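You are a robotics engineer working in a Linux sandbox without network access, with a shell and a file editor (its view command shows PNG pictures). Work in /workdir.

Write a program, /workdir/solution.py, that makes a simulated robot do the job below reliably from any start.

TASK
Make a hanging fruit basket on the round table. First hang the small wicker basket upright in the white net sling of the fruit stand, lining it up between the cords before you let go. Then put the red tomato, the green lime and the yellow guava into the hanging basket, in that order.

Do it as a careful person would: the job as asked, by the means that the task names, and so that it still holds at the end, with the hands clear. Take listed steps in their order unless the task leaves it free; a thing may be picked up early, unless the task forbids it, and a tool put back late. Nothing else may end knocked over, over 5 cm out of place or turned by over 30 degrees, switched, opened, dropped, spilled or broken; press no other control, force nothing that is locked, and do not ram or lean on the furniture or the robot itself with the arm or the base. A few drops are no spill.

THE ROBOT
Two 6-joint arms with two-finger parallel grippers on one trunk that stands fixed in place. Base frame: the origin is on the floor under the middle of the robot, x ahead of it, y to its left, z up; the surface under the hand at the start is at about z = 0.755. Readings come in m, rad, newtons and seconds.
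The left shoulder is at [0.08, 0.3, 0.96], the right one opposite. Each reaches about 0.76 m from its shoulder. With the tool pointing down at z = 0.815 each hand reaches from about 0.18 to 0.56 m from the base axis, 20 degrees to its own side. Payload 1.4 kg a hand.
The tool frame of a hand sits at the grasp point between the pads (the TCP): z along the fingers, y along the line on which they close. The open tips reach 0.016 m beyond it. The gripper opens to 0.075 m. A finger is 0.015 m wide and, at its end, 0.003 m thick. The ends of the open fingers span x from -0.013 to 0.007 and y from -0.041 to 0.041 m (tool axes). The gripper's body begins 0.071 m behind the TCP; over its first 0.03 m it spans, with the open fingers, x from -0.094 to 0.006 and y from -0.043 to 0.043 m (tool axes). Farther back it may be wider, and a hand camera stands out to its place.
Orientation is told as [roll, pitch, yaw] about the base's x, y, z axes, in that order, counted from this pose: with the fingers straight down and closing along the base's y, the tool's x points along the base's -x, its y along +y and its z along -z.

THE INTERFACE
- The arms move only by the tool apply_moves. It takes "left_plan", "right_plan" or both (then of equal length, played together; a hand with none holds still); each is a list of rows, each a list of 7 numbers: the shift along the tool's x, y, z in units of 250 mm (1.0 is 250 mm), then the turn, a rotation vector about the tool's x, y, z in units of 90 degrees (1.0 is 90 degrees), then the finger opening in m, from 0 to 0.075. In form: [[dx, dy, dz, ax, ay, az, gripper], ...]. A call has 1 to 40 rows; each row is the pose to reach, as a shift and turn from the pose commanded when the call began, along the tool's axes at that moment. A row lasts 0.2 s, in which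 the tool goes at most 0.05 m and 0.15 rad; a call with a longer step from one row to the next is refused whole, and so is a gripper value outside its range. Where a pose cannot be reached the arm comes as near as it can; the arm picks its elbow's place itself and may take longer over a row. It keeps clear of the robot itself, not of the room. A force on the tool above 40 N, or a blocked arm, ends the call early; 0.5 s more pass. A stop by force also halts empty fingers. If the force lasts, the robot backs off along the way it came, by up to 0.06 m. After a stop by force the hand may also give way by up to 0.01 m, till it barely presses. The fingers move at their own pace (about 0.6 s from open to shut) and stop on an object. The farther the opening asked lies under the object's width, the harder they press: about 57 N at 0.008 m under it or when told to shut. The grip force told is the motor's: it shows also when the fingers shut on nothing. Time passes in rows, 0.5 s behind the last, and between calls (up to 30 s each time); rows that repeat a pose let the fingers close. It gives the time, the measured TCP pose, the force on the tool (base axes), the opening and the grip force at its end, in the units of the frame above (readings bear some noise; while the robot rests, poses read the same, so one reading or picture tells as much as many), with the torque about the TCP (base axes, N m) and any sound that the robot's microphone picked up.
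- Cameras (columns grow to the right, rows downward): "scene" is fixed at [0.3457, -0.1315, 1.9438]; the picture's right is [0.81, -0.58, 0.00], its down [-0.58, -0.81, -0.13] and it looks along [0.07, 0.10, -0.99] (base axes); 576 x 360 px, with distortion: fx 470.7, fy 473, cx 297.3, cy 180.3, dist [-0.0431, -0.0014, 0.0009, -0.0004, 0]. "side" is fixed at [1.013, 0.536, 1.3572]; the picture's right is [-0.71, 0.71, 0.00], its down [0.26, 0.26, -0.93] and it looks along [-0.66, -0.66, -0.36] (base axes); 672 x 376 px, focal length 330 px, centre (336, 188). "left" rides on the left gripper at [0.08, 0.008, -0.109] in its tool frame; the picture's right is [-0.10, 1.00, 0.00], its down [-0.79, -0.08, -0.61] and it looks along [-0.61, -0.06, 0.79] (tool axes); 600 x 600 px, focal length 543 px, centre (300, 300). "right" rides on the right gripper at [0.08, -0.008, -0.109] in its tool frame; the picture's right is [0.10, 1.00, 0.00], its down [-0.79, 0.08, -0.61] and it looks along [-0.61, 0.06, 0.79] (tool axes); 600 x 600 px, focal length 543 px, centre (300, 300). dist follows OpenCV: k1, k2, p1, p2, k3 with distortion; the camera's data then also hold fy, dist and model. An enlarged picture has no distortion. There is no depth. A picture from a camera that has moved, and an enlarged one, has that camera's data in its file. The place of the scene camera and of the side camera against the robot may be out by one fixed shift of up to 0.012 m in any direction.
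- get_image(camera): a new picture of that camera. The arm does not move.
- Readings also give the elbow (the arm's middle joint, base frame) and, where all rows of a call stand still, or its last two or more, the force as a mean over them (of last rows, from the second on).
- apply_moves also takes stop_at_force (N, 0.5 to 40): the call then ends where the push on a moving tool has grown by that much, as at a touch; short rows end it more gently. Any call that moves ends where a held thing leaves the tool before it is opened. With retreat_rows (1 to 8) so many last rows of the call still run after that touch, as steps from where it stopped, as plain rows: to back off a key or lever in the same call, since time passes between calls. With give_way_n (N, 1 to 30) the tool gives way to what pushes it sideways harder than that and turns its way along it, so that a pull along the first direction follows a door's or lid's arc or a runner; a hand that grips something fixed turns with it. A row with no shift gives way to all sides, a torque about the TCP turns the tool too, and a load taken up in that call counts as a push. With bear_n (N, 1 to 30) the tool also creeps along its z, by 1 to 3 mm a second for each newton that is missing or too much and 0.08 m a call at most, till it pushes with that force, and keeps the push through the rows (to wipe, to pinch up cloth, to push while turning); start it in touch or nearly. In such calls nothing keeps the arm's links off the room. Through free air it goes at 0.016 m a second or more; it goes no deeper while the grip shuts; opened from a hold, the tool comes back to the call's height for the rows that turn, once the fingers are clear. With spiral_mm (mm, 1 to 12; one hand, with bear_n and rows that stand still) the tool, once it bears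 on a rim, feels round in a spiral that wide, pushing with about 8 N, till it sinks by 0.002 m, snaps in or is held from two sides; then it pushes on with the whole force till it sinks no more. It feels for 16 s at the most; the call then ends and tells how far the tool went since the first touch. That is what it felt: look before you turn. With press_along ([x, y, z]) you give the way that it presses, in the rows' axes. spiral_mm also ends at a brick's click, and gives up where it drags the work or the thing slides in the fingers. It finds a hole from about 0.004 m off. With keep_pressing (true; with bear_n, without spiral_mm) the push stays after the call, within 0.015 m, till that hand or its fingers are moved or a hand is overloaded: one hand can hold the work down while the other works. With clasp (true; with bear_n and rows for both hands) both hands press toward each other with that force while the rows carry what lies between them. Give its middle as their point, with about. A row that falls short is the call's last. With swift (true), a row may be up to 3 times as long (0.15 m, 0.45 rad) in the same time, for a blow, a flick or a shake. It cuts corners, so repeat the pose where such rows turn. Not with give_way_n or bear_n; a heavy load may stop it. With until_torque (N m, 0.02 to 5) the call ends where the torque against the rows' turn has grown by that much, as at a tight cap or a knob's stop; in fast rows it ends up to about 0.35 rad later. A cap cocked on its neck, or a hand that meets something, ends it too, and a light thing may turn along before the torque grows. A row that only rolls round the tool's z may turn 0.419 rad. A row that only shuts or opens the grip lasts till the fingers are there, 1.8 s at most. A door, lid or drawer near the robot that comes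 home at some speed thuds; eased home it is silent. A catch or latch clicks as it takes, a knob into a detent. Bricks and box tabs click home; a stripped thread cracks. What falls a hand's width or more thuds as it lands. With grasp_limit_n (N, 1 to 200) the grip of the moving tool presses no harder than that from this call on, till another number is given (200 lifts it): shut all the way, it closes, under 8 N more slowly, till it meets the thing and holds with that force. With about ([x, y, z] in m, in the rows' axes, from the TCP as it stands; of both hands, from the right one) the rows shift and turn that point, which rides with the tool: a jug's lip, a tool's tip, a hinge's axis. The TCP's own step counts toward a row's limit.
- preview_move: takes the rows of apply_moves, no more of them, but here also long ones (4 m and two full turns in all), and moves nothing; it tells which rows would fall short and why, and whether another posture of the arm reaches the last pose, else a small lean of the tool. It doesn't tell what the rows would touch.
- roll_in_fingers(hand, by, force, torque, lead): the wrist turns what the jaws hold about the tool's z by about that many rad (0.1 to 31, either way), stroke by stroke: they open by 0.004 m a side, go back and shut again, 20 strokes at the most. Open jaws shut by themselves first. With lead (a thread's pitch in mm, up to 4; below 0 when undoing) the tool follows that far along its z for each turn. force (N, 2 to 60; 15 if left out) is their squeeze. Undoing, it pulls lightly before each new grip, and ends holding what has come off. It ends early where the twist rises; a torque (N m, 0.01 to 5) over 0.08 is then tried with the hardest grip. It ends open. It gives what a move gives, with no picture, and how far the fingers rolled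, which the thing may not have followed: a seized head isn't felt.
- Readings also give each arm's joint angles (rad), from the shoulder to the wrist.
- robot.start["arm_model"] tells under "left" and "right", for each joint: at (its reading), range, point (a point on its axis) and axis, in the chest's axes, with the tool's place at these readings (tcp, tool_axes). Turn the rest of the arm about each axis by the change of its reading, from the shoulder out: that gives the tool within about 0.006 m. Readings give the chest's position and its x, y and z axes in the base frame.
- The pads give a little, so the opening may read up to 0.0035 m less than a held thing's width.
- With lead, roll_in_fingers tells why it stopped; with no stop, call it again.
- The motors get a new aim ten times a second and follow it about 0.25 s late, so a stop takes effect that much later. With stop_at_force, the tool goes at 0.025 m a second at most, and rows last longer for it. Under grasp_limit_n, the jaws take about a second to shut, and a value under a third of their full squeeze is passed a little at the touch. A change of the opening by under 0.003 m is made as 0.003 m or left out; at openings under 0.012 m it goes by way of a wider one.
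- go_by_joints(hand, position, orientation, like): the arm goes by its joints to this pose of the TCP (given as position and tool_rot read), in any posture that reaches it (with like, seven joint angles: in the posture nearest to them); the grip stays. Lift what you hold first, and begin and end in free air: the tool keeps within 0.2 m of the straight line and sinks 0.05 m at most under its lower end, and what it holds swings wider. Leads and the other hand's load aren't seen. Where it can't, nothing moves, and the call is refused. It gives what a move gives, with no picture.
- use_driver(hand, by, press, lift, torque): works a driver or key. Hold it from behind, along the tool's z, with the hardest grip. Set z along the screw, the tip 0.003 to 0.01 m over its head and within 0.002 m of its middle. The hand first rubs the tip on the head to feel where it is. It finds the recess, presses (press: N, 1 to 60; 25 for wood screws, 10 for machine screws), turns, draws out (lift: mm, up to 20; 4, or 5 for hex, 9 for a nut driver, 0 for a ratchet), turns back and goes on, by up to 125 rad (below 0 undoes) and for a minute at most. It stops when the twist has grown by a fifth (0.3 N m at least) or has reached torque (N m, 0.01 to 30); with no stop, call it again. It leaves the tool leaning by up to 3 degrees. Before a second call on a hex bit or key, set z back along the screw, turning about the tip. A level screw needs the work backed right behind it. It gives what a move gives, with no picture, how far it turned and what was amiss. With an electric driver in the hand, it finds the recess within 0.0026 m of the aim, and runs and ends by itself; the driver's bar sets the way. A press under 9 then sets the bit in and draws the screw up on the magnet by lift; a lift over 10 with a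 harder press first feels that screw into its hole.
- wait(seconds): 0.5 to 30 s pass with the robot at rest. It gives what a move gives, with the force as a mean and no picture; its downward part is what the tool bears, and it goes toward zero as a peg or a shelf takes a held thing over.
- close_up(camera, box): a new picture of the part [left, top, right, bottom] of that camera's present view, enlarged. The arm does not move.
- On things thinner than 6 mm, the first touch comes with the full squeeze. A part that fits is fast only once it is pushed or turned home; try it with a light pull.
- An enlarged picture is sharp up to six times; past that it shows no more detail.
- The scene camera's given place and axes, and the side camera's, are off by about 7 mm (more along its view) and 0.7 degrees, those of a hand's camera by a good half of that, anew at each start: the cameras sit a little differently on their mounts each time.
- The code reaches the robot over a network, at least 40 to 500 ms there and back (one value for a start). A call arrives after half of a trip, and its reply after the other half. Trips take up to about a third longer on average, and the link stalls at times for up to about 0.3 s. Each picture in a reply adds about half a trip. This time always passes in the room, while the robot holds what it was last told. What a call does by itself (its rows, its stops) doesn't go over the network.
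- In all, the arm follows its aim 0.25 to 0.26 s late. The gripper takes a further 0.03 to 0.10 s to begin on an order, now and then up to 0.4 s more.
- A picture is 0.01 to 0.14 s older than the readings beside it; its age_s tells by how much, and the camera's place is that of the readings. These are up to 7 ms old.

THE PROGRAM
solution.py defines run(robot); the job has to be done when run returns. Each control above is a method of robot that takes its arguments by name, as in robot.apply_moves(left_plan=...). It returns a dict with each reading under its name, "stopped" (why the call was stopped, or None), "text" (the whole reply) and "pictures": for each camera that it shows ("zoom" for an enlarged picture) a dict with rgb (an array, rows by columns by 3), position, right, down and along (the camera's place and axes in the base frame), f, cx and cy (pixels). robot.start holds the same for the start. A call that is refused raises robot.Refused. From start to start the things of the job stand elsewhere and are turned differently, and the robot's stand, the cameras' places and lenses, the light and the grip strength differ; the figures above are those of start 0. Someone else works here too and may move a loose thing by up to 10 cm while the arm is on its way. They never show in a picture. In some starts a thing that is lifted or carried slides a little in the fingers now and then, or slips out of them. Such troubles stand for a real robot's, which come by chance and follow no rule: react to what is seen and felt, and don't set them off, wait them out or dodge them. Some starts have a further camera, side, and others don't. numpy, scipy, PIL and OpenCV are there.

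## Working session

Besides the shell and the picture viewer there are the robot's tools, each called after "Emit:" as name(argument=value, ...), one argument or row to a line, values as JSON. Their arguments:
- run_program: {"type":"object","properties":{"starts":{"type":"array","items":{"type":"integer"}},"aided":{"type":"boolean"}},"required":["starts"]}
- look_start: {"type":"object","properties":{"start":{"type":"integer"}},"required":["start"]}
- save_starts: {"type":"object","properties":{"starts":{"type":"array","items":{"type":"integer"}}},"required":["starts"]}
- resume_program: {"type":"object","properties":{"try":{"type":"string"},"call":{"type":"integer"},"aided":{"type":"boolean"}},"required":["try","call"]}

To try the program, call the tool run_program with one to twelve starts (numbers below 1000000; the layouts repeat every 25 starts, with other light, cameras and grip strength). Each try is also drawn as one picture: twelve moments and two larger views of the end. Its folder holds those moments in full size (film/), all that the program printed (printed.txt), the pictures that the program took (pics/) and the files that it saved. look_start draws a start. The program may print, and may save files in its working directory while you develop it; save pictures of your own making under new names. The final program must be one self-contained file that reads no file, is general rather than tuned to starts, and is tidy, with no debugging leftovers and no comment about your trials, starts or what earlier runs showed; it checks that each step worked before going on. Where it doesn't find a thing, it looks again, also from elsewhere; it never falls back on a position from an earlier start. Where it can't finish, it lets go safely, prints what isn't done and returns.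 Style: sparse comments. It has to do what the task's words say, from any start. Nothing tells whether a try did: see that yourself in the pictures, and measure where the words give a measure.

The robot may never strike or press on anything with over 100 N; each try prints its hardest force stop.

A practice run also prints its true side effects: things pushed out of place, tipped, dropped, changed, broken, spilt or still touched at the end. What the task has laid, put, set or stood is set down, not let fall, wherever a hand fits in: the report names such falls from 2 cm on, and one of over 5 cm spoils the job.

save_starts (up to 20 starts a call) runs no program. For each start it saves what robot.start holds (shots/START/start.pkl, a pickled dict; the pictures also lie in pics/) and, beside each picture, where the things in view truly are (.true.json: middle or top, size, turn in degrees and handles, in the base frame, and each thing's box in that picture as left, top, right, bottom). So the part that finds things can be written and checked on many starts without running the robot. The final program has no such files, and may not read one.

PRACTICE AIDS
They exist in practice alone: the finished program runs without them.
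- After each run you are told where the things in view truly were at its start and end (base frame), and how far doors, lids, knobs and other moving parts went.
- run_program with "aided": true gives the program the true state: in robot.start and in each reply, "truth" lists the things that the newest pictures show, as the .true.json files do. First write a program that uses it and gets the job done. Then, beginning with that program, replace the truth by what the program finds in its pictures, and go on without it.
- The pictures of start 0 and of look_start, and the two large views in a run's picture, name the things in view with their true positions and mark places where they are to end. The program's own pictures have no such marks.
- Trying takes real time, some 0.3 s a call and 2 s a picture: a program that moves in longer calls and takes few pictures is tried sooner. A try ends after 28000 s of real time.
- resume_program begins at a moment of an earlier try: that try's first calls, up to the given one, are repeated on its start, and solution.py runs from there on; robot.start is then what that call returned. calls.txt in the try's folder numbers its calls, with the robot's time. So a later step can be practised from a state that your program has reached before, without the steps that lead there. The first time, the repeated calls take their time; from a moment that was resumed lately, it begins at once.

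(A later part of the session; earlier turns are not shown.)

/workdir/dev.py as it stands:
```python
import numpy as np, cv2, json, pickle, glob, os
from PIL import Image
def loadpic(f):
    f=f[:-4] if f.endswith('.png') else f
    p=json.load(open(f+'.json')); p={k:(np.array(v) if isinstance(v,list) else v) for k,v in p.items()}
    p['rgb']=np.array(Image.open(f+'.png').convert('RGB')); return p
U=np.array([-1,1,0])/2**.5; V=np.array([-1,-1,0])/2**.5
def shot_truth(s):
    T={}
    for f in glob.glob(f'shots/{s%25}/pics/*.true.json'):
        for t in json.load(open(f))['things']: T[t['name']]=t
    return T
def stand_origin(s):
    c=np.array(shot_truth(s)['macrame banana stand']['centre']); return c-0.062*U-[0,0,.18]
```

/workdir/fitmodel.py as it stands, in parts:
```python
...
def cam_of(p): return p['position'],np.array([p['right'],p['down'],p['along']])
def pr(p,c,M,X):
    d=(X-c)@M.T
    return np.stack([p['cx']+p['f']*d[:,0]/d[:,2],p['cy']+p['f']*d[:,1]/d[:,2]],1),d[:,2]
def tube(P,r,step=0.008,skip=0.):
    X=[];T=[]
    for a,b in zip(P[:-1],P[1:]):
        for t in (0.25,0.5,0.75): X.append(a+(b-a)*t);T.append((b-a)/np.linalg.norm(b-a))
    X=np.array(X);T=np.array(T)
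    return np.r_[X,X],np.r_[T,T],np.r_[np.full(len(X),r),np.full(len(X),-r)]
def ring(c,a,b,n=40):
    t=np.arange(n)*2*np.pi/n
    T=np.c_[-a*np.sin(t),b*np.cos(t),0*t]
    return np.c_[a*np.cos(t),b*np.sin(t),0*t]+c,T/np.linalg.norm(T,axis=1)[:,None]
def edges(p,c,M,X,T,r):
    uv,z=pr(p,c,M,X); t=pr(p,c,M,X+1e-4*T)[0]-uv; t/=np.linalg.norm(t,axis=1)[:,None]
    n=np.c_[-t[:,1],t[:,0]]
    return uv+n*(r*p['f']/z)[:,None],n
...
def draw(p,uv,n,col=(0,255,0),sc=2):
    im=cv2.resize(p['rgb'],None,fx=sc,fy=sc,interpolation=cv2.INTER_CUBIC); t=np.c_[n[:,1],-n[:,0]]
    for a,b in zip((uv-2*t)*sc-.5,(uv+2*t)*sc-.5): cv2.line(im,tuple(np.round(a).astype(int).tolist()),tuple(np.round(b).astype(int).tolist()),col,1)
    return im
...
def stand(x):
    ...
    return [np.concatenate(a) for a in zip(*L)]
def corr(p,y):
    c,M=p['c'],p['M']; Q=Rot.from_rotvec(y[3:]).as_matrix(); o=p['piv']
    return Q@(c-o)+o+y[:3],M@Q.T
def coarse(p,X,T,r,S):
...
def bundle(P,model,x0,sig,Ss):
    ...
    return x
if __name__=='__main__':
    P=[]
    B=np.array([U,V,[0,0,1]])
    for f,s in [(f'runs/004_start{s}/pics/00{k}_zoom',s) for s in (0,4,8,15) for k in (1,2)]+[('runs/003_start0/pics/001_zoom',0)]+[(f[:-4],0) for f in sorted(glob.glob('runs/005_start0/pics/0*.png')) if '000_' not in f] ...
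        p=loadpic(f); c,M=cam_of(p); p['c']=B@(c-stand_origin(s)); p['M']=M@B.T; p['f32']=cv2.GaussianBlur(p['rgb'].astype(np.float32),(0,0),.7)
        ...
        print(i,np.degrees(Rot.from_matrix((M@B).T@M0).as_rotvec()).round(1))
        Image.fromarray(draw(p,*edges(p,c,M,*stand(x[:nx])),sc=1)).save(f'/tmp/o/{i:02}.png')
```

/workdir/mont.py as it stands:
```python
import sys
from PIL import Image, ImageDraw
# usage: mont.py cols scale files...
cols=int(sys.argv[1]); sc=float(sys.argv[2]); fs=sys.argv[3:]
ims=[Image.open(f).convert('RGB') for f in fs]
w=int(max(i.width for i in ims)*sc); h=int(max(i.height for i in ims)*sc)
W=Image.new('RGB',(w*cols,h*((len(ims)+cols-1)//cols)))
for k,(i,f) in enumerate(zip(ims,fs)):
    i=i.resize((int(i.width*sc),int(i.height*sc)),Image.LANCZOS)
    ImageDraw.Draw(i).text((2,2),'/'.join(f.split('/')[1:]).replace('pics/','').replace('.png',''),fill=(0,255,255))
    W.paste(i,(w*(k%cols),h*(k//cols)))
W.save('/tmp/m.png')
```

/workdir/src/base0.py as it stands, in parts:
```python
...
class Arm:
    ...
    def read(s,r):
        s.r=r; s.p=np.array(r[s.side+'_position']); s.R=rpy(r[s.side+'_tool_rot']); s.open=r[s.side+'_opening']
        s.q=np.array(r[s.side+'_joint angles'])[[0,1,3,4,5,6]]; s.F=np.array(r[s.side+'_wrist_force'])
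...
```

View /tmp/m.png

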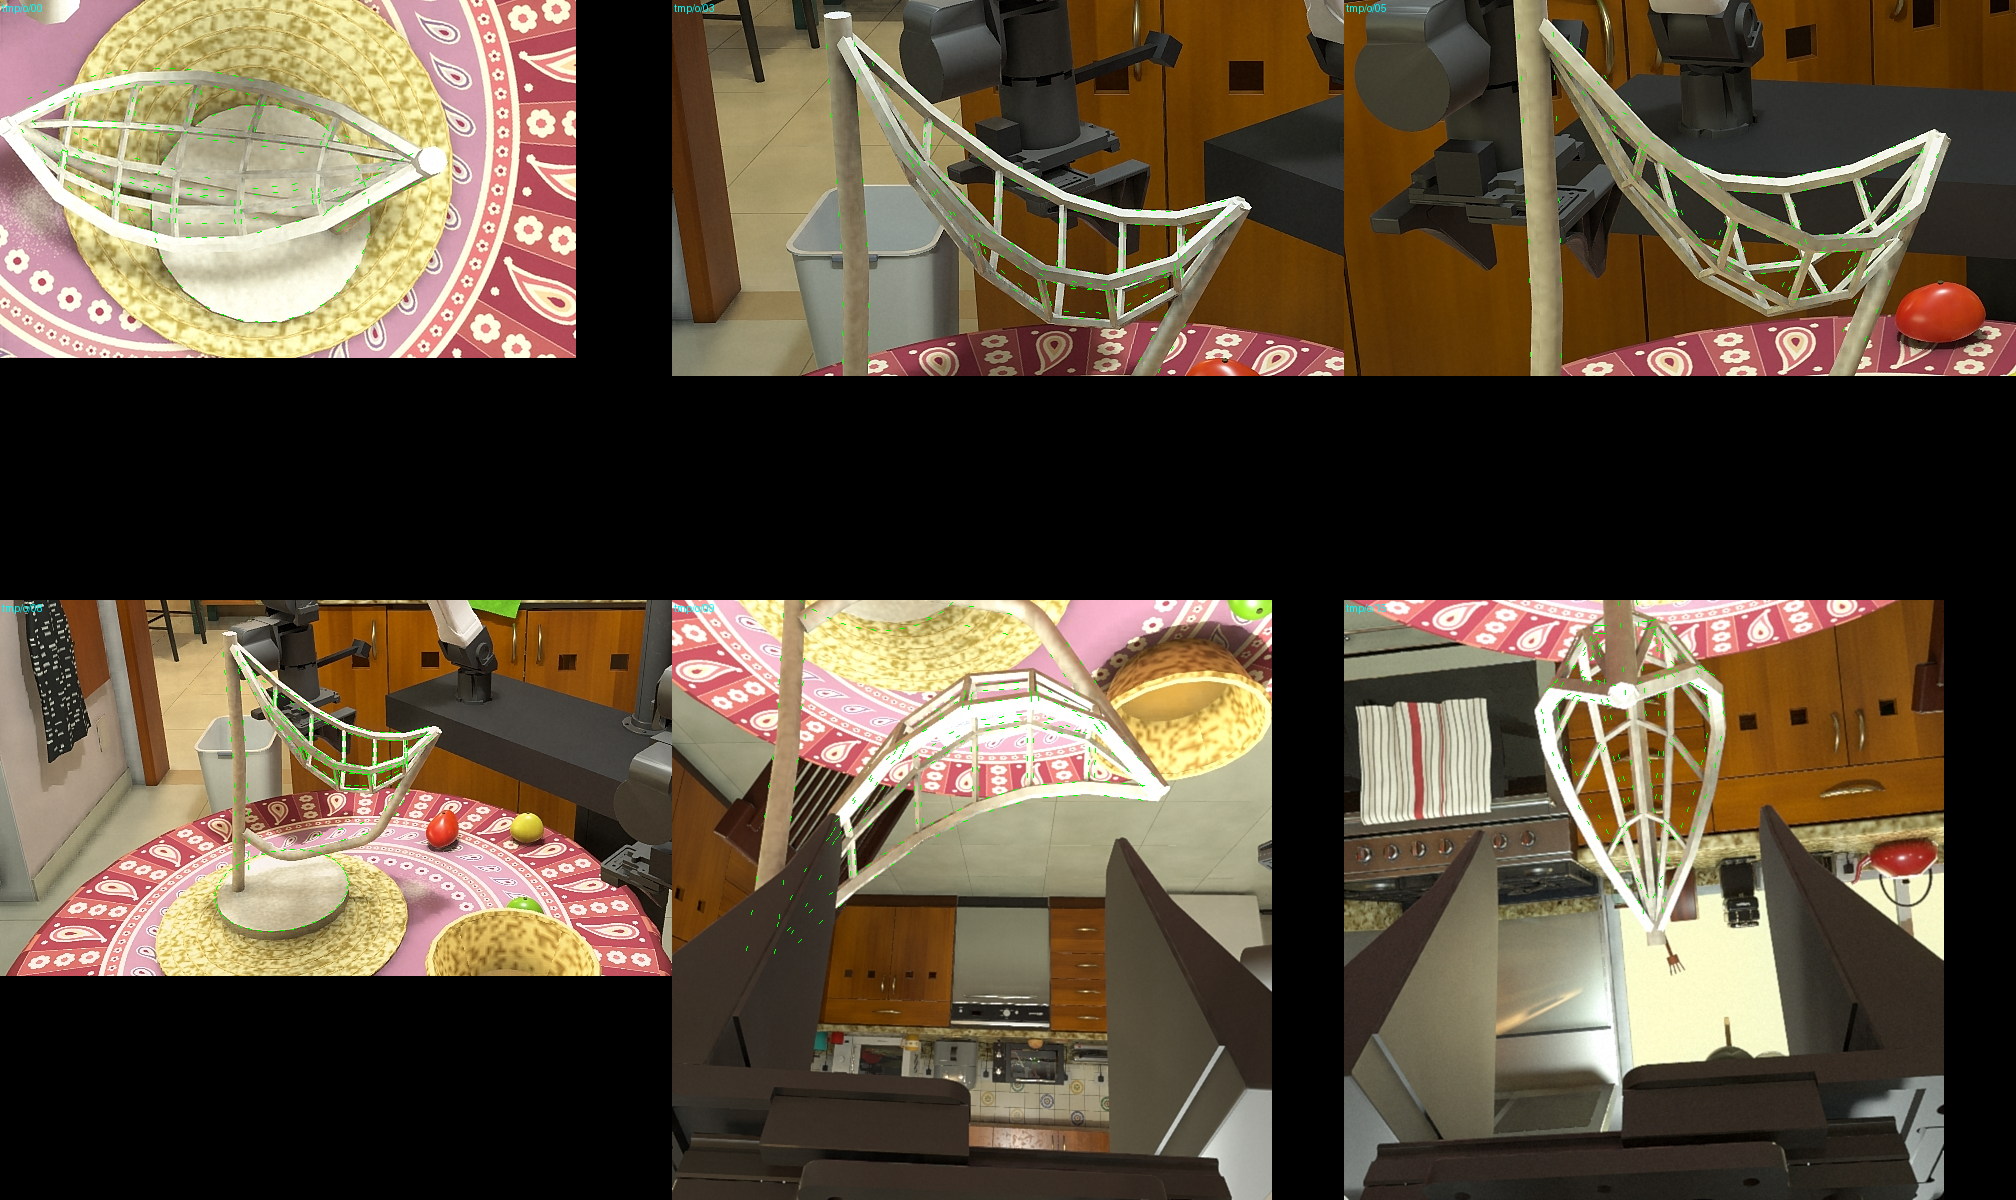

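```bash
cd /workdir && cat > fit2.py <<'E'
exec(open('fitmodel.py').read().split("if __name__")[0])
from scipy.ndimage import gaussian_filter1d
rng=np.random.default_rng(0)
def profile(p,uv,n,S):
    s=np.arange(-S,S+.1,.5); t=np.c_[n[:,1],-n[:,0]]
    im=p['f32']; acc=0
    for k in (-3,-1.5,0,1.5,3):
        g=(uv[:,None]+n[:,None]*s[None,:,None]+t[:,None]*k-0.5).astype(np.float32)
        acc=acc+cv2.remap(im,g[...,0],g[...,1],cv2.INTER_LINEAR,borderMode=cv2.BORDER_REPLICATE)/5
    G=np.linalg.norm(np.gradient(acc,axis=1),axis=2)*2
    pk=(G>=np.maximum(np.roll(G,1,1),np.roll(G,-1,1)))
    return s,pk*G/(G+10)
def cem(p,m,S=24,sig=(.008,.02)):
    c,M=p['c'],p['M']; uv,n=edges(p,c,M,*m)
    J=np.array([((edges(p,*corr(p,1e-4*e),*m)[0]-uv)*n).sum(1)/1e-4 for e in np.eye(6)]).T
    s,E=profile(p,uv,n,S)
    best=(-1,)
    for rep in range(4):
        mu=np.zeros(6); C=np.diag([sig[0]**2]*3+[sig[1]**2]*3)
        w,Vv=np.linalg.eigh(J.T@J/len(J)); C=np.linalg.inv(np.linalg.inv(C)+J.T@J/len(J)/(S/4)**2)
        for b in (2.5,2,2,1.5,1.5,1.2,1,1,.8,.8,.7,.7):
            F=gaussian_filter1d(E,b*2,axis=1)*b*5
            Y=rng.multivariate_normal(mu,C,600)
            k=np.clip(np.round((Y@J.T+S)*2).astype(int),0,len(s)-1)
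            sc=F[np.arange(len(J)),k].mean(1); el=Y[np.argsort(-sc)[:40]]
            C=.3*C+.7*(el-mu).T@(el-mu)/len(el); mu=el.mean(0)
        if sc.max()>best[0]: best=(sc.max(),Y[sc.argmax()])
    p['c'],p['M']=corr(p,best[1]); return best[0]
n2='uA uB zA zB sag w isag iw'.split()
def expand(y):
    uA,uB,zA,zB,sag,w,isag,iw=y[:8]; t=np.arange(7)/6; b=4*t*(1-t); ch=zA+(zB-zA)*t
    return np.r_[uA+(uB-uA)*t,ch-sag*b,(w*b)[1:6],(ch-isag*b)[1:6],(iw*b)[1:6],y[8:]]
y0=np.array([-.029,.202,.342,.246,.071,.052,.113,.018,.0044,.002,-.047,-.037,-.032,.008,.03,.078,.137,.116,.007,.02,0])
if __name__=='__main__':
    P=[]
    B=np.array([U,V,[0,0,1]])
    for f,s in [(f'runs/004_start{s}/pics/00{k}_zoom',s) for s in (0,4,8,15) for k in (1,2)]+[('runs/003_start0/pics/001_zoom',0)]+[(f[:-4],0) for f in sorted(glob.glob('runs/005_start0/pics/0*.png')) if '000_' not in f]:
        p=loadpic(f); c,M=cam_of(p); p['c']=B@(c-stand_origin(s)); p['M']=M@B.T; p['f32']=cv2.GaussianBlur(p['rgb'].astype(np.float32),(0,0),.7)
        p['piv']=np.array([.1,0,.25]); p['sr']=.012 if 'zoom' in f else .04
        coarse(p,*stand(expand(y0)),60); P.append(p)
    y=y0
    for it in range(4):
        print([round(cem(p,stand(expand(y)),sig=(.015,p['sr'])),2) for p in P])
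        x=bundle(P,lambda y:stand(expand(y)),y,.01,[6,4,3,3]); nx=len(y); y=x[:nx]
        for i,p in enumerate(P): p['c'],p['M']=corr(p,x[nx+6*i:nx+6*i+6])
        print(y.round(4).tolist())
    x0=expand(y); nx=len(x0); x=bundle(P,stand,x0,.003,[4,3,2,2])
    print(dict(zip(names,x[:nx].round(4).tolist())))
    for i,p in enumerate(P):
        c,M=corr(p,x[nx+6*i:nx+6*i+6]); c0,M0=cam_of(p)
        print(i,np.degrees(Rot.from_matrix((M@B).T@M0).as_rotvec()).round(1),end=';')
        Image.fromarray(draw(p,*edges(p,c,M,*stand(x[:nx])),col=(0,0,255),sc=2)).save(f'/tmp/o/{i:02}.png')
E
time python3 fit2.py | tail -n 11; python3 -c "
from PIL import Image
W=Image.new('RGB',(2000,1300))
W.paste(Image.open('/tmp/o/00.png').crop((0,100,1000,700)),(0,0)); W.paste(Image.open('/tmp/o/03.png').crop((250,0,1250,700)),(1000,0))
W.paste(Image.open('/tmp/o/11.png').crop((100,0,1100,600)),(0,700)); W.paste(Image.open('/tmp/o/13.png').crop((100,0,1100,600)),(1000,700)); W.save('/tmp/m.png')"
```

```text
[  0.145 -12.     14.     -0.035   0.02 ]
[np.float32(0.37), np.float32(0.36), np.float32(0.35), np.float32(0.35), np.float32(0.41), np.float32(0.36), np.float32(0.39), np.float32(0.37), np.float32(0.51), np.float32(0.43), np.float32(0.35), np.float32(0.37), np.float32(0.45), np.float32(0.39), np.float32(0.35), np.float32(0.41)]
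[-0.0302, 0.2013, 0.3425, 0.2426, 0.0715, 0.0522, 0.1146, 0.0179, 0.0048, 0.002, -0.0478, -0.0379, -0.0321, 0.0078, 0.0293, 0.0776, 0.1379, 0.1182, 0.0069, 0.0174, 0.0001]
[np.float32(0.38), np.float32(0.38), np.float32(0.36), np.float32(0.37), np.float32(0.42), np.float32(0.38), np.float32(0.39), np.float32(0.38), np.float32(0.55), np.float32(0.4), np.float32(0.26), np.float32(0.35), np.float32(0.23), np.float32(0.4), np.float32(0.33), np.float32(0.43)]
[-0.031, 0.201, 0.3425, 0.2407, 0.0716, 0.0522, 0.1157, 0.0184, 0.0048, 0.0019, -0.0492, -0.0378, -0.0348, 0.0081, 0.0314, 0.0747, 0.1366, 0.1149, 0.0071, 0.0133, 0.0016]
[np.float32(0.39), np.float32(0.38), np.float32(0.36), np.float32(0.37), np.float32(0.42), np.float32(0.38), np.float32(0.39), np.float32(0.4), np.float32(0.55), np.float32(0.43), np.float32(0.14), np.float32(0.3), np.float32(0.27), np.float32(0.37), np.float32(0.36), np.float32(0.38)]
[-0.0314, 0.2008, 0.341, 0.2375, 0.0716, 0.0523, 0.116, 0.0185, 0.0048, 0.0017, -0.0509, -0.0375, -0.0351, 0.0079, 0.0327, 0.0711, 0.1366, 0.1131, 0.0071, 0.0092, 0.0022]
[np.float32(0.37), np.float32(0.39), np.float32(0.36), np.float32(0.38), np.float32(0.43), np.float32(0.4), np.float32(0.39), np.float32(0.4), np.float32(0.55), np.float32(0.19), np.float32(0.21), np.float32(0.24), np.float32(0.33), np.float32(0.21), np.float32(0.33), np.float32(0.36)]
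[-0.0321, 0.2014, 0.3397, 0.2332, 0.0723, 0.0526, 0.1169, 0.019, 0.0048, 0.0016, -0.053, -0.0379, -0.0339, 0.008, 0.0323, 0.0723, 0.1343, 0.1049, 0.007, 0.0042, 0.0012]
{'u0': -0.032, 'u1': 0.0067, 'u2': 0.0458, 'u3': 0.0848, 'u4': 0.1239, 'u5': 0.1623, 'u6': 0.2013, 'z0': 0.3394, 'z1': 0.2814, 'z2': 0.2402, 'z3': 0.2143, 'z4': 0.2045, 'z5': 0.2105, 'z6': 0.2339, 'w1': 0.0301, 'w2': 0.0463, 'w3': 0.0525, 'w4': 0.0462, 'w5': 0.0296, 'iz1': 0.2573, 'iz2': 0.1998, 'iz3': 0.1695, 'iz4': 0.1651, 'iz5': 0.1863, 'iw1': 0.0103, 'iw2': 0.0173, 'iw3': 0.0189, 'iw4': 0.0171, 'iw5': 0.0105, 're': 0.0048, 'ri': 0.0015, 'pu0': -0.0552, 'pu1': -0.0376, 'pu2': -0.0343, 'pr': 0.008, 'au1': 0.0326, 'az1': 0.0711, 'au2': 0.1343, 'az2': 0.1043, 'ar': 0.007, 'bz': 0.0039, 'bu': 0.002}
0 [ 0.7 -0.7  2.4];1 [ 1.9 -1.3 -0.4];2 [-1.   3.2 -1.1];3 [ 2.1 -0.8 -3. ];4 [2.  2.3 1.6];5 [ 1.  -0.8 -1. ];6 [1.5 0.5 4.3];7 [ 1.  -0.6 -1.6];8 [ 1.7 -1.3  0.3];9 [-55.6  57.6 -68.8];10 [-38.  -14.2 -52.5];11 [-18.1 -11.7  33.5];12 [ 30.5  45.3 -35.2];13 [-18.7  83.6 -30.8];14 [ -38.9 -100.   -21.6];15 [21.2 -5.9  7.8];
real	0m45.252s
user	1m1.622s
sys	0m0.301s
```

View /tmp/m.png

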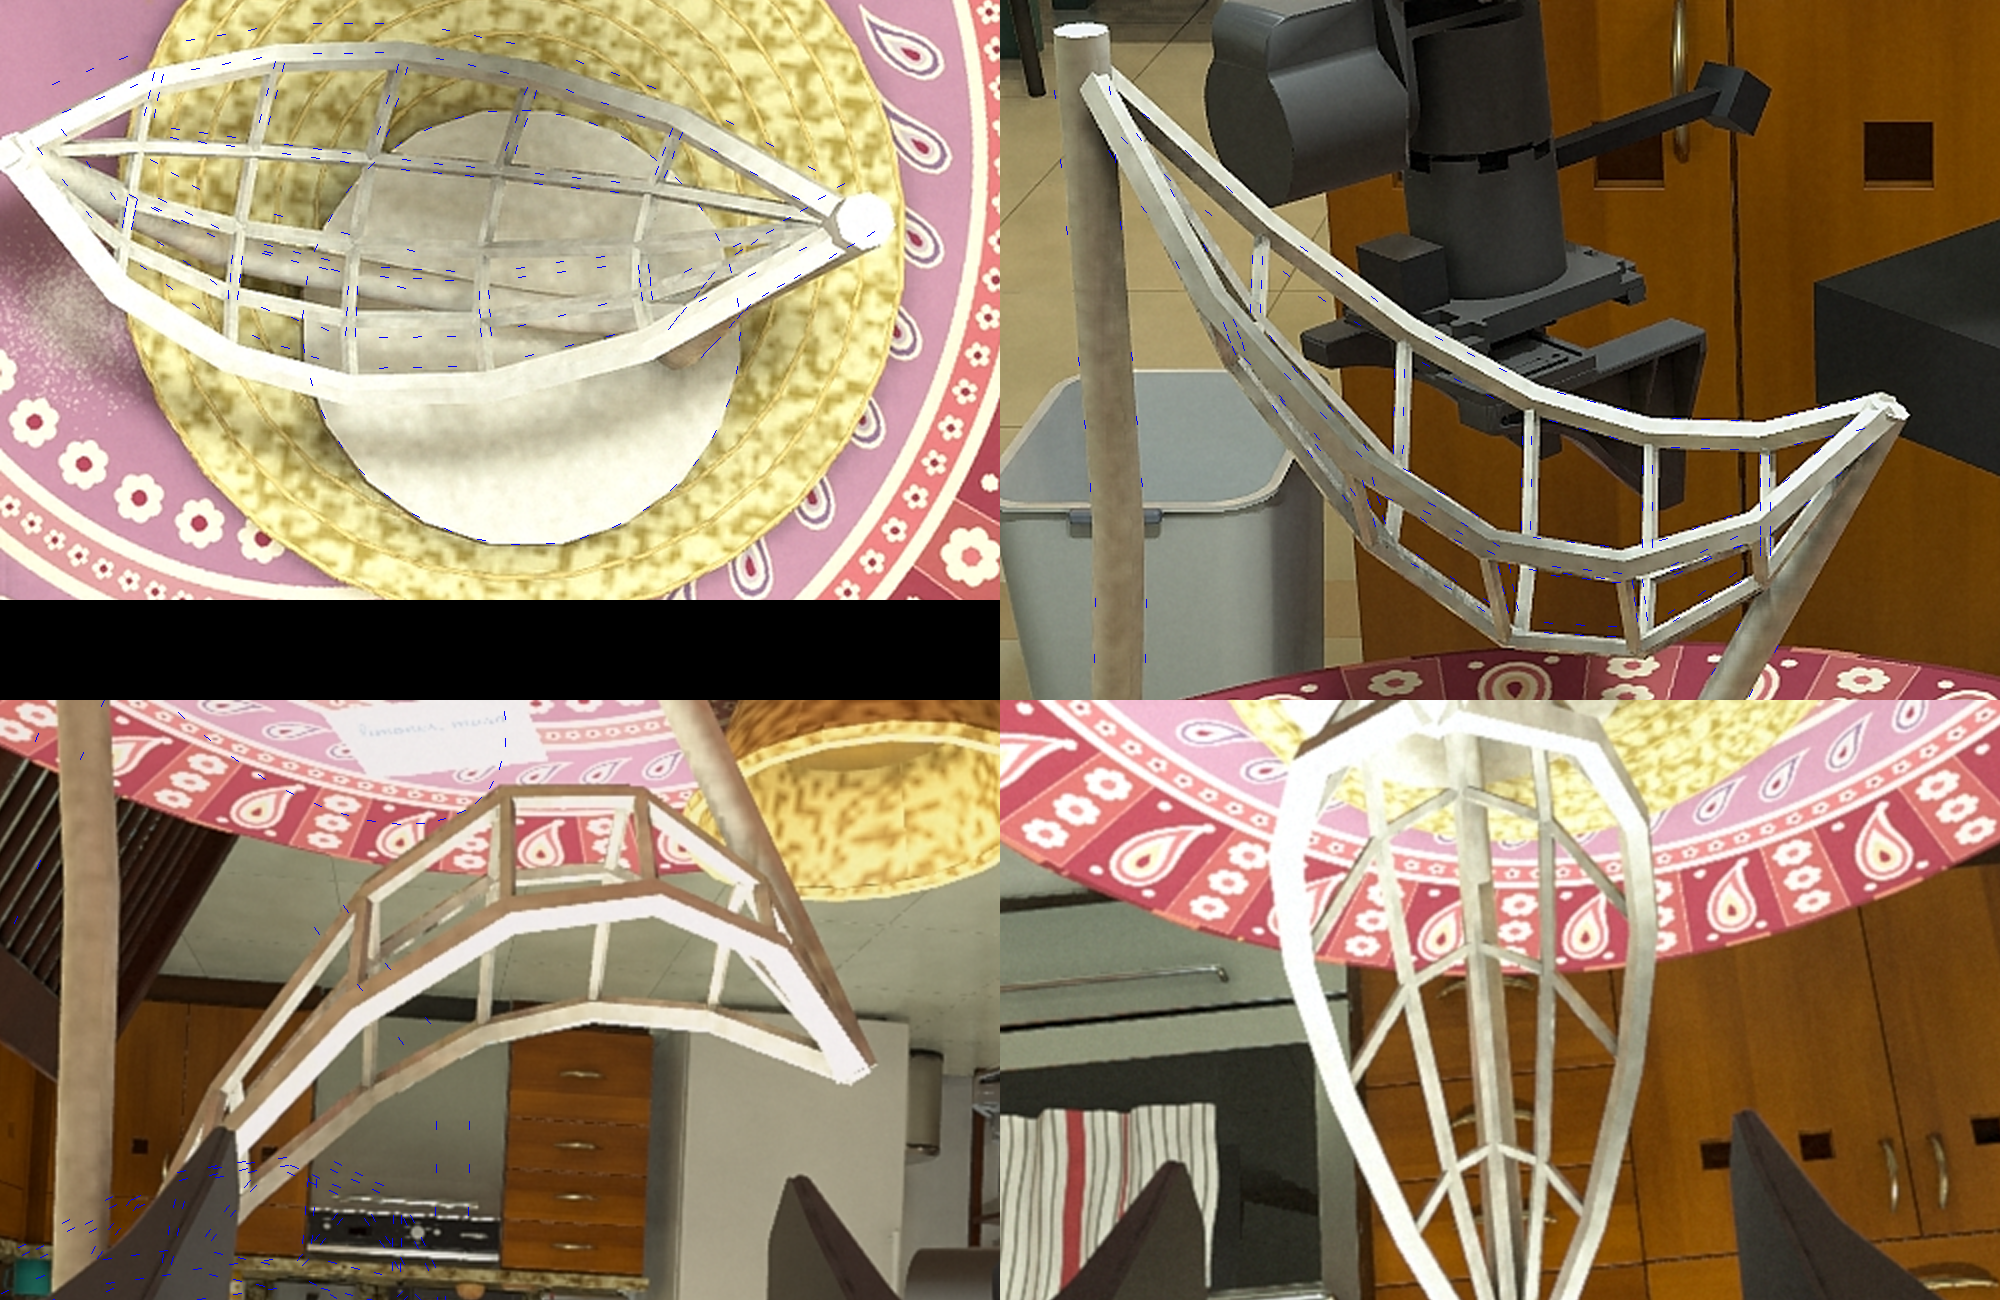

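```bash
cd /workdir && cat > fit3.py <<'E'
exec(open('fitmodel.py').read().split("names=")[0])
src=open('fitmodel.py').read(); exec(src[src.index('def corr'):src.index('if __name__')])
B=np.array([U,V,[0,0,1]])
def get(f,s):
    p=loadpic(f); c,M=cam_of(p); p['c']=B@(c-stand_origin(s)); p['M']=M@B.T; p['f32']=cv2.GaussianBlur(p['rgb'].astype(np.float32),(0,0),.7)
    p['piv']=p['c'].copy(); p['sr']=.012 if 'zoom' in f else .05; return p
def node(y,k,j):
    uA,uB,zA,zB,sag,w,s1,w1,s0=y[:9]; t=k/6; b=4*t*(1-t)
    return np.array([uA+(uB-uA)*t,np.sign(j)*[0,w1,w][abs(j)]*b,zA+(zB-zA)*t-[s0,s1,sag][abs(j)]*b])
def row(j,ks,pts): return [(k,j,q) for k,q in zip(ks,pts)]
d=[5,4,3,2,1]
K=[(get('runs/004_start0/pics/001_zoom',0),lambda x,y:(x/2,(y+100)/2),row(-2,d,[(155,82),(278,57),(402,55),(533,78),(678,120)])+row(2,d,[(120,290),(228,355),(350,388),(488,385),(655,342)])+row(-1,d,[(140,148),(258,150),(375,160),(503,170),(662,185)])+row(0,d,[(130,200),(240,228),(357,252),(485,255),(642,250)])+row(1,d,[(122,245),(232,290),(350,317),(483,322),(645,298)])+[(6,0,(18,152)),(-1,0,(865,222))]),
(get('runs/004_start4/pics/002_zoom',4),lambda x,y:((x-750)/2,y/2),row(2,d,[(1765,437),(1650,430),(1530,400),(1403,332),(1262,232)])+row(-2,d,[(1760,528),(1630,562),(1490,545),(1352,470),(1215,305)])+row(-1,d,[(1768,585),(1638,648),(1508,638),(1372,540),(1235,360)])+[(6,0,(1888,410)),(-1,0,(1081,31))]),
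(get('runs/005_start0/pics/007_right',0),lambda x,y:((x+100)/2,(y-700)/2),row(2,d,[(775,945),(655,895),(507,917),(362,1000)])+row(-2,d,[(715,1018),(595,1010),(485,1030),(367,1090)])+row(1,d,[(762,885),(640,792),(505,793),(365,903),(228,1085)])+[(6,0,(855,1068))]),
(get('runs/005_start0/pics/013_left',0),lambda x,y:((x-900)/2,(y-700)/2),row(0,[1,2,3],[(1497,1150),(1480,950),(1465,797)])+row(1,[1,2,3],[(1455,1180),(1408,985),(1378,835)])+row(-1,[1,2,3],[(1540,1178),(1547,972),(1546,818)]))]
y0=np.array([-.029,.202,.342,.246,.071,.052,.105,.026,.115,-.032])
def res(x):
    y=x[:10]; R=[]
    for i,(p,f,L) in enumerate(K):
        X=np.array([node(y,k,j) if k>=0 else [y[9],0,.36] for k,j,q in L]); q=np.array([f(*q) for k,j,q in L]); z=x[10+6*i:16+6*i]
        R+=[(pr(p,*corr(p,z),X)[0]-q).ravel(),z/([.008]*3+[p['sr']/1.5]*3)]
    return np.concatenate(R)
r=least_squares(res,np.r_[y0,np.zeros(24)],loss='soft_l1',x_scale=1e-3); print(r.x[:10].round(4),r.x[10:].reshape(-1,6).round(3),np.abs(r.fun).mean(),np.abs(r.fun).max())
y=r.x[:10]
def stand(y):
    re,ri,p0,p1,p2,p3,rp,au0,az0,au1,az1,au2,az2,ar,bz,bu=y[9:]
    N=np.array([[node(y,k,j) for k in range(7)] for j in range(-2,3)])
    L=[tube(N[0],re),tube(N[4],re)]+[tube(N[j,1:-1],ri) for j in (1,2,3)]
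    for k in range(1,6): L+=[tube(N[:2,k],ri),tube(N[3:,k],ri)]
    L.append(tube(np.array([[p0,0,.03],[p1,0,.14],[p2,0,.25],[p3,0,.36]]),rp))
    L.append(tube(np.array([[au0,0,az0],[au1,0,az1],[au2,0,az2],(np.array([au2,0,az2])+N[0,6])/2]),ar))
    X,T=ring([bu,0,bz],.085,.085); L.append((X,T,0*X[:,0]))
    return [np.concatenate(a) for a in zip(*L)]
y=np.r_[y[:9],.0046,.002,-.047,-.04,-.035,y[9],.008,-.03,.1,.03,.078,.137,.116,.007,.018,0]
P=[]
for i,(p,f,L) in enumerate(K):
    p['c'],p['M']=corr(p,r.x[10+6*i:16+6*i]); P.append(p)
for f,s in [(f'runs/004_start{s}/pics/00{k}_zoom',s) for s,k in ((0,2),(4,1),(8,1),(8,2),(15,1),(15,2))]+[('runs/003_start0/pics/001_zoom',0),('runs/005_start0/pics/009_right',0),('runs/005_start0/pics/002_right',0)]:
    p=get(f,s); coarse(p,*stand(y),60); P.append(p)
for p in P: p['piv']=np.array([.1,0,.25]); p['sr']=.012
sig=np.r_[[.0005]*9,[.0003]*2,[.003]*4,.0005,[.005]*6,.0005,.001,.001]
x=bundle(P,stand,y,sig,[8,8,6,5,4,3,3]); nx=len(y); print(x[:nx].round(4).tolist())
for i,p in enumerate(P):
    c,M=corr(p,x[nx+6*i:nx+6*i+6]); c0,M0=cam_of(p)
    print(i,np.degrees(Rot.from_matrix((M@B).T@M0).as_rotvec()).round(1),end=';')
    Image.fromarray(draw(p,*edges(p,c,M,*stand(x[:nx])),col=(0,0,255),sc=2)).save(f'/tmp/o/{i:02}.png')
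E
time python3 fit3.py | grep -v '^\[ *0\.[12]..  '; python3 -c "
from PIL import Image
W=Image.new('RGB',(1700,1100))
W.paste(Image.open('/tmp/o/00.png').crop((0,100,1000,550)),(0,0)); W.paste(Image.open('/tmp/o/10.png').crop((350,30,1000,730)),(1000,0))
W.paste(Image.open('/tmp/o/02.png').crop((100,0,1100,600)),(0,450));  W.save('/tmp/m.png')"
```

```text
[-0.0252  0.208   0.3443  0.2377  0.0711  0.055   0.1159  0.0276  0.1293
 -0.0249] [[-0.004  0.002 -0.003 -0.     0.001  0.002]
 [ 0.    -0.006 -0.004 -0.006 -0.004 -0.016]
 [ 0.005 -0.001  0.003  0.031 -0.023  0.022]
 [-0.001 -0.007  0.002 -0.01  -0.028  0.012]] 1.212072452235174 6.953617843987445
[  0.207 -10.    -20.      0.      0.   ]
[  0.209 -30.    -22.      0.      0.   ]
[ 1.89e-01 -1.00e+01  2.40e+01  3.50e-02 -2.00e-02]
[  0.205 -20.     24.      0.      0.   ]
[-0.0256, 0.2082, 0.3475, 0.2378, 0.074, 0.055, 0.1192, 0.0274, 0.1342, 0.0049, 0.0026, -0.0471, -0.0352, -0.0289, -0.0263, 0.008, -0.0305, 0.098, 0.0274, 0.076, 0.1404, 0.1108, 0.0071, 0.0124, 0.0084]
0 [ 0.   0.4 -0.4];1 [0.2 0.  0.2];2 [-0.3  1.8  1.7];3 [3.3 1.8 1. ];4 [ 0.4 -0.7  0. ];5 [0.1 0.1 0.5];6 [-0.2  1.  -1.1];7 [-0.1 -0.7 -0.1];8 [3.1 2.9 0.3];9 [ 0.2 -0.4 -0.6];10 [ 0.8 -0.9 -1. ];11 [-1.9  4.2  1.8];12 [-0.6  3.4  3.3];
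real	0m17.880s
user	0m22.506s
sys	0m0.244s
```

View /tmp/m.png

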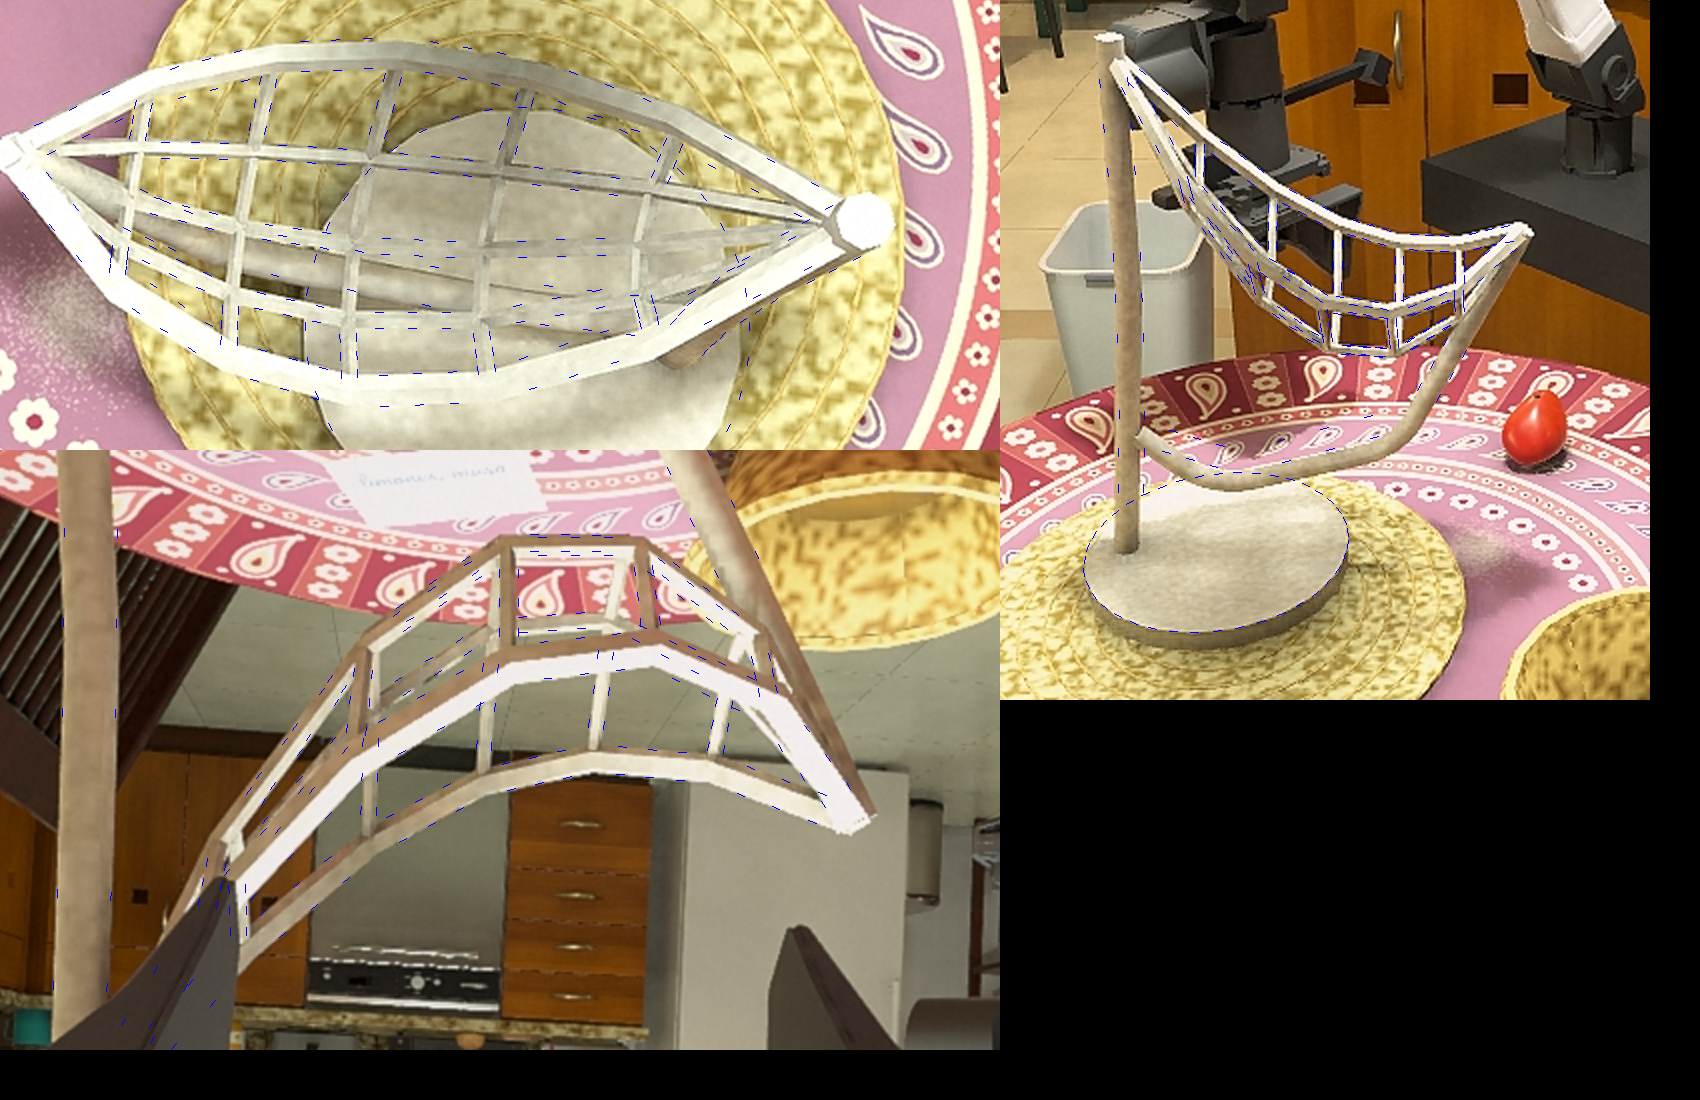

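```bash
cd /workdir
cat > fit4.py <<'E'
src=open('fitmodel.py').read(); exec(src.split("names=")[0]); exec(src[src.index('def corr'):src.index('if __name__')])
def basket(y):
    a,b,zr,rr,fa,fb,fz,oa,ob=y
    X,T=ring([0,0,zr],a,b,60); X2,T2=ring([0,0,fz],fa,fb,40); X3,T3=ring([0,0,0],oa,ob,40)
    return np.r_[X,X,X2,X3],np.r_[T,T,T2,T3],np.r_[np.full(60,rr),np.full(60,-rr),np.zeros(80)]
y=np.array([.084,.0795,.063,.004,.058,.055,.005,.06,.057])
P=[]
for s in (0,4,8,15):
  for k in (3,4):
    p=loadpic(f'runs/004_start{s}/pics/00{k}_zoom'); t=shot_truth(s)['bread basket']; B=Rot.from_euler('z',t['yaw'],degrees=True).as_matrix().T
    c,M=cam_of(p); p['c']=B@(c-np.array(t['centre'])+[0,0,.034]); p['M']=M@B.T; p['f32']=cv2.GaussianBlur(p['rgb'].astype(np.float32),(0,0),.7)
    p['piv']=np.array([0,0,.04]); p['sr']=.003; c0,M0=p['c'],p['M']
    m=basket(y); coarse(p,m[0][:120],m[1][:120],m[2][:120],60); P.append(p)
x=bundle(P,basket,y,.004,[10,8,8,6,5,4,3,3]); nx=len(y); print(x[:nx].round(4).tolist())
for i,p in enumerate(P):
    Image.fromarray(draw(p,*edges(p,*corr(p,x[nx+6*i:nx+6*i+6]),*basket(x[:nx])),col=(0,0,255),sc=1)).save(f'/tmp/o/{i:02}.png')
E
python3 fit4.py | tail -1; python3 mont.py 2 1.2 /tmp/o/0{2,3,4,5}.png
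```

```text
[0.0837, 0.0795, 0.0634, 0.0041, 0.058, 0.0576, 0.0005, 0.0579, 0.058]
```

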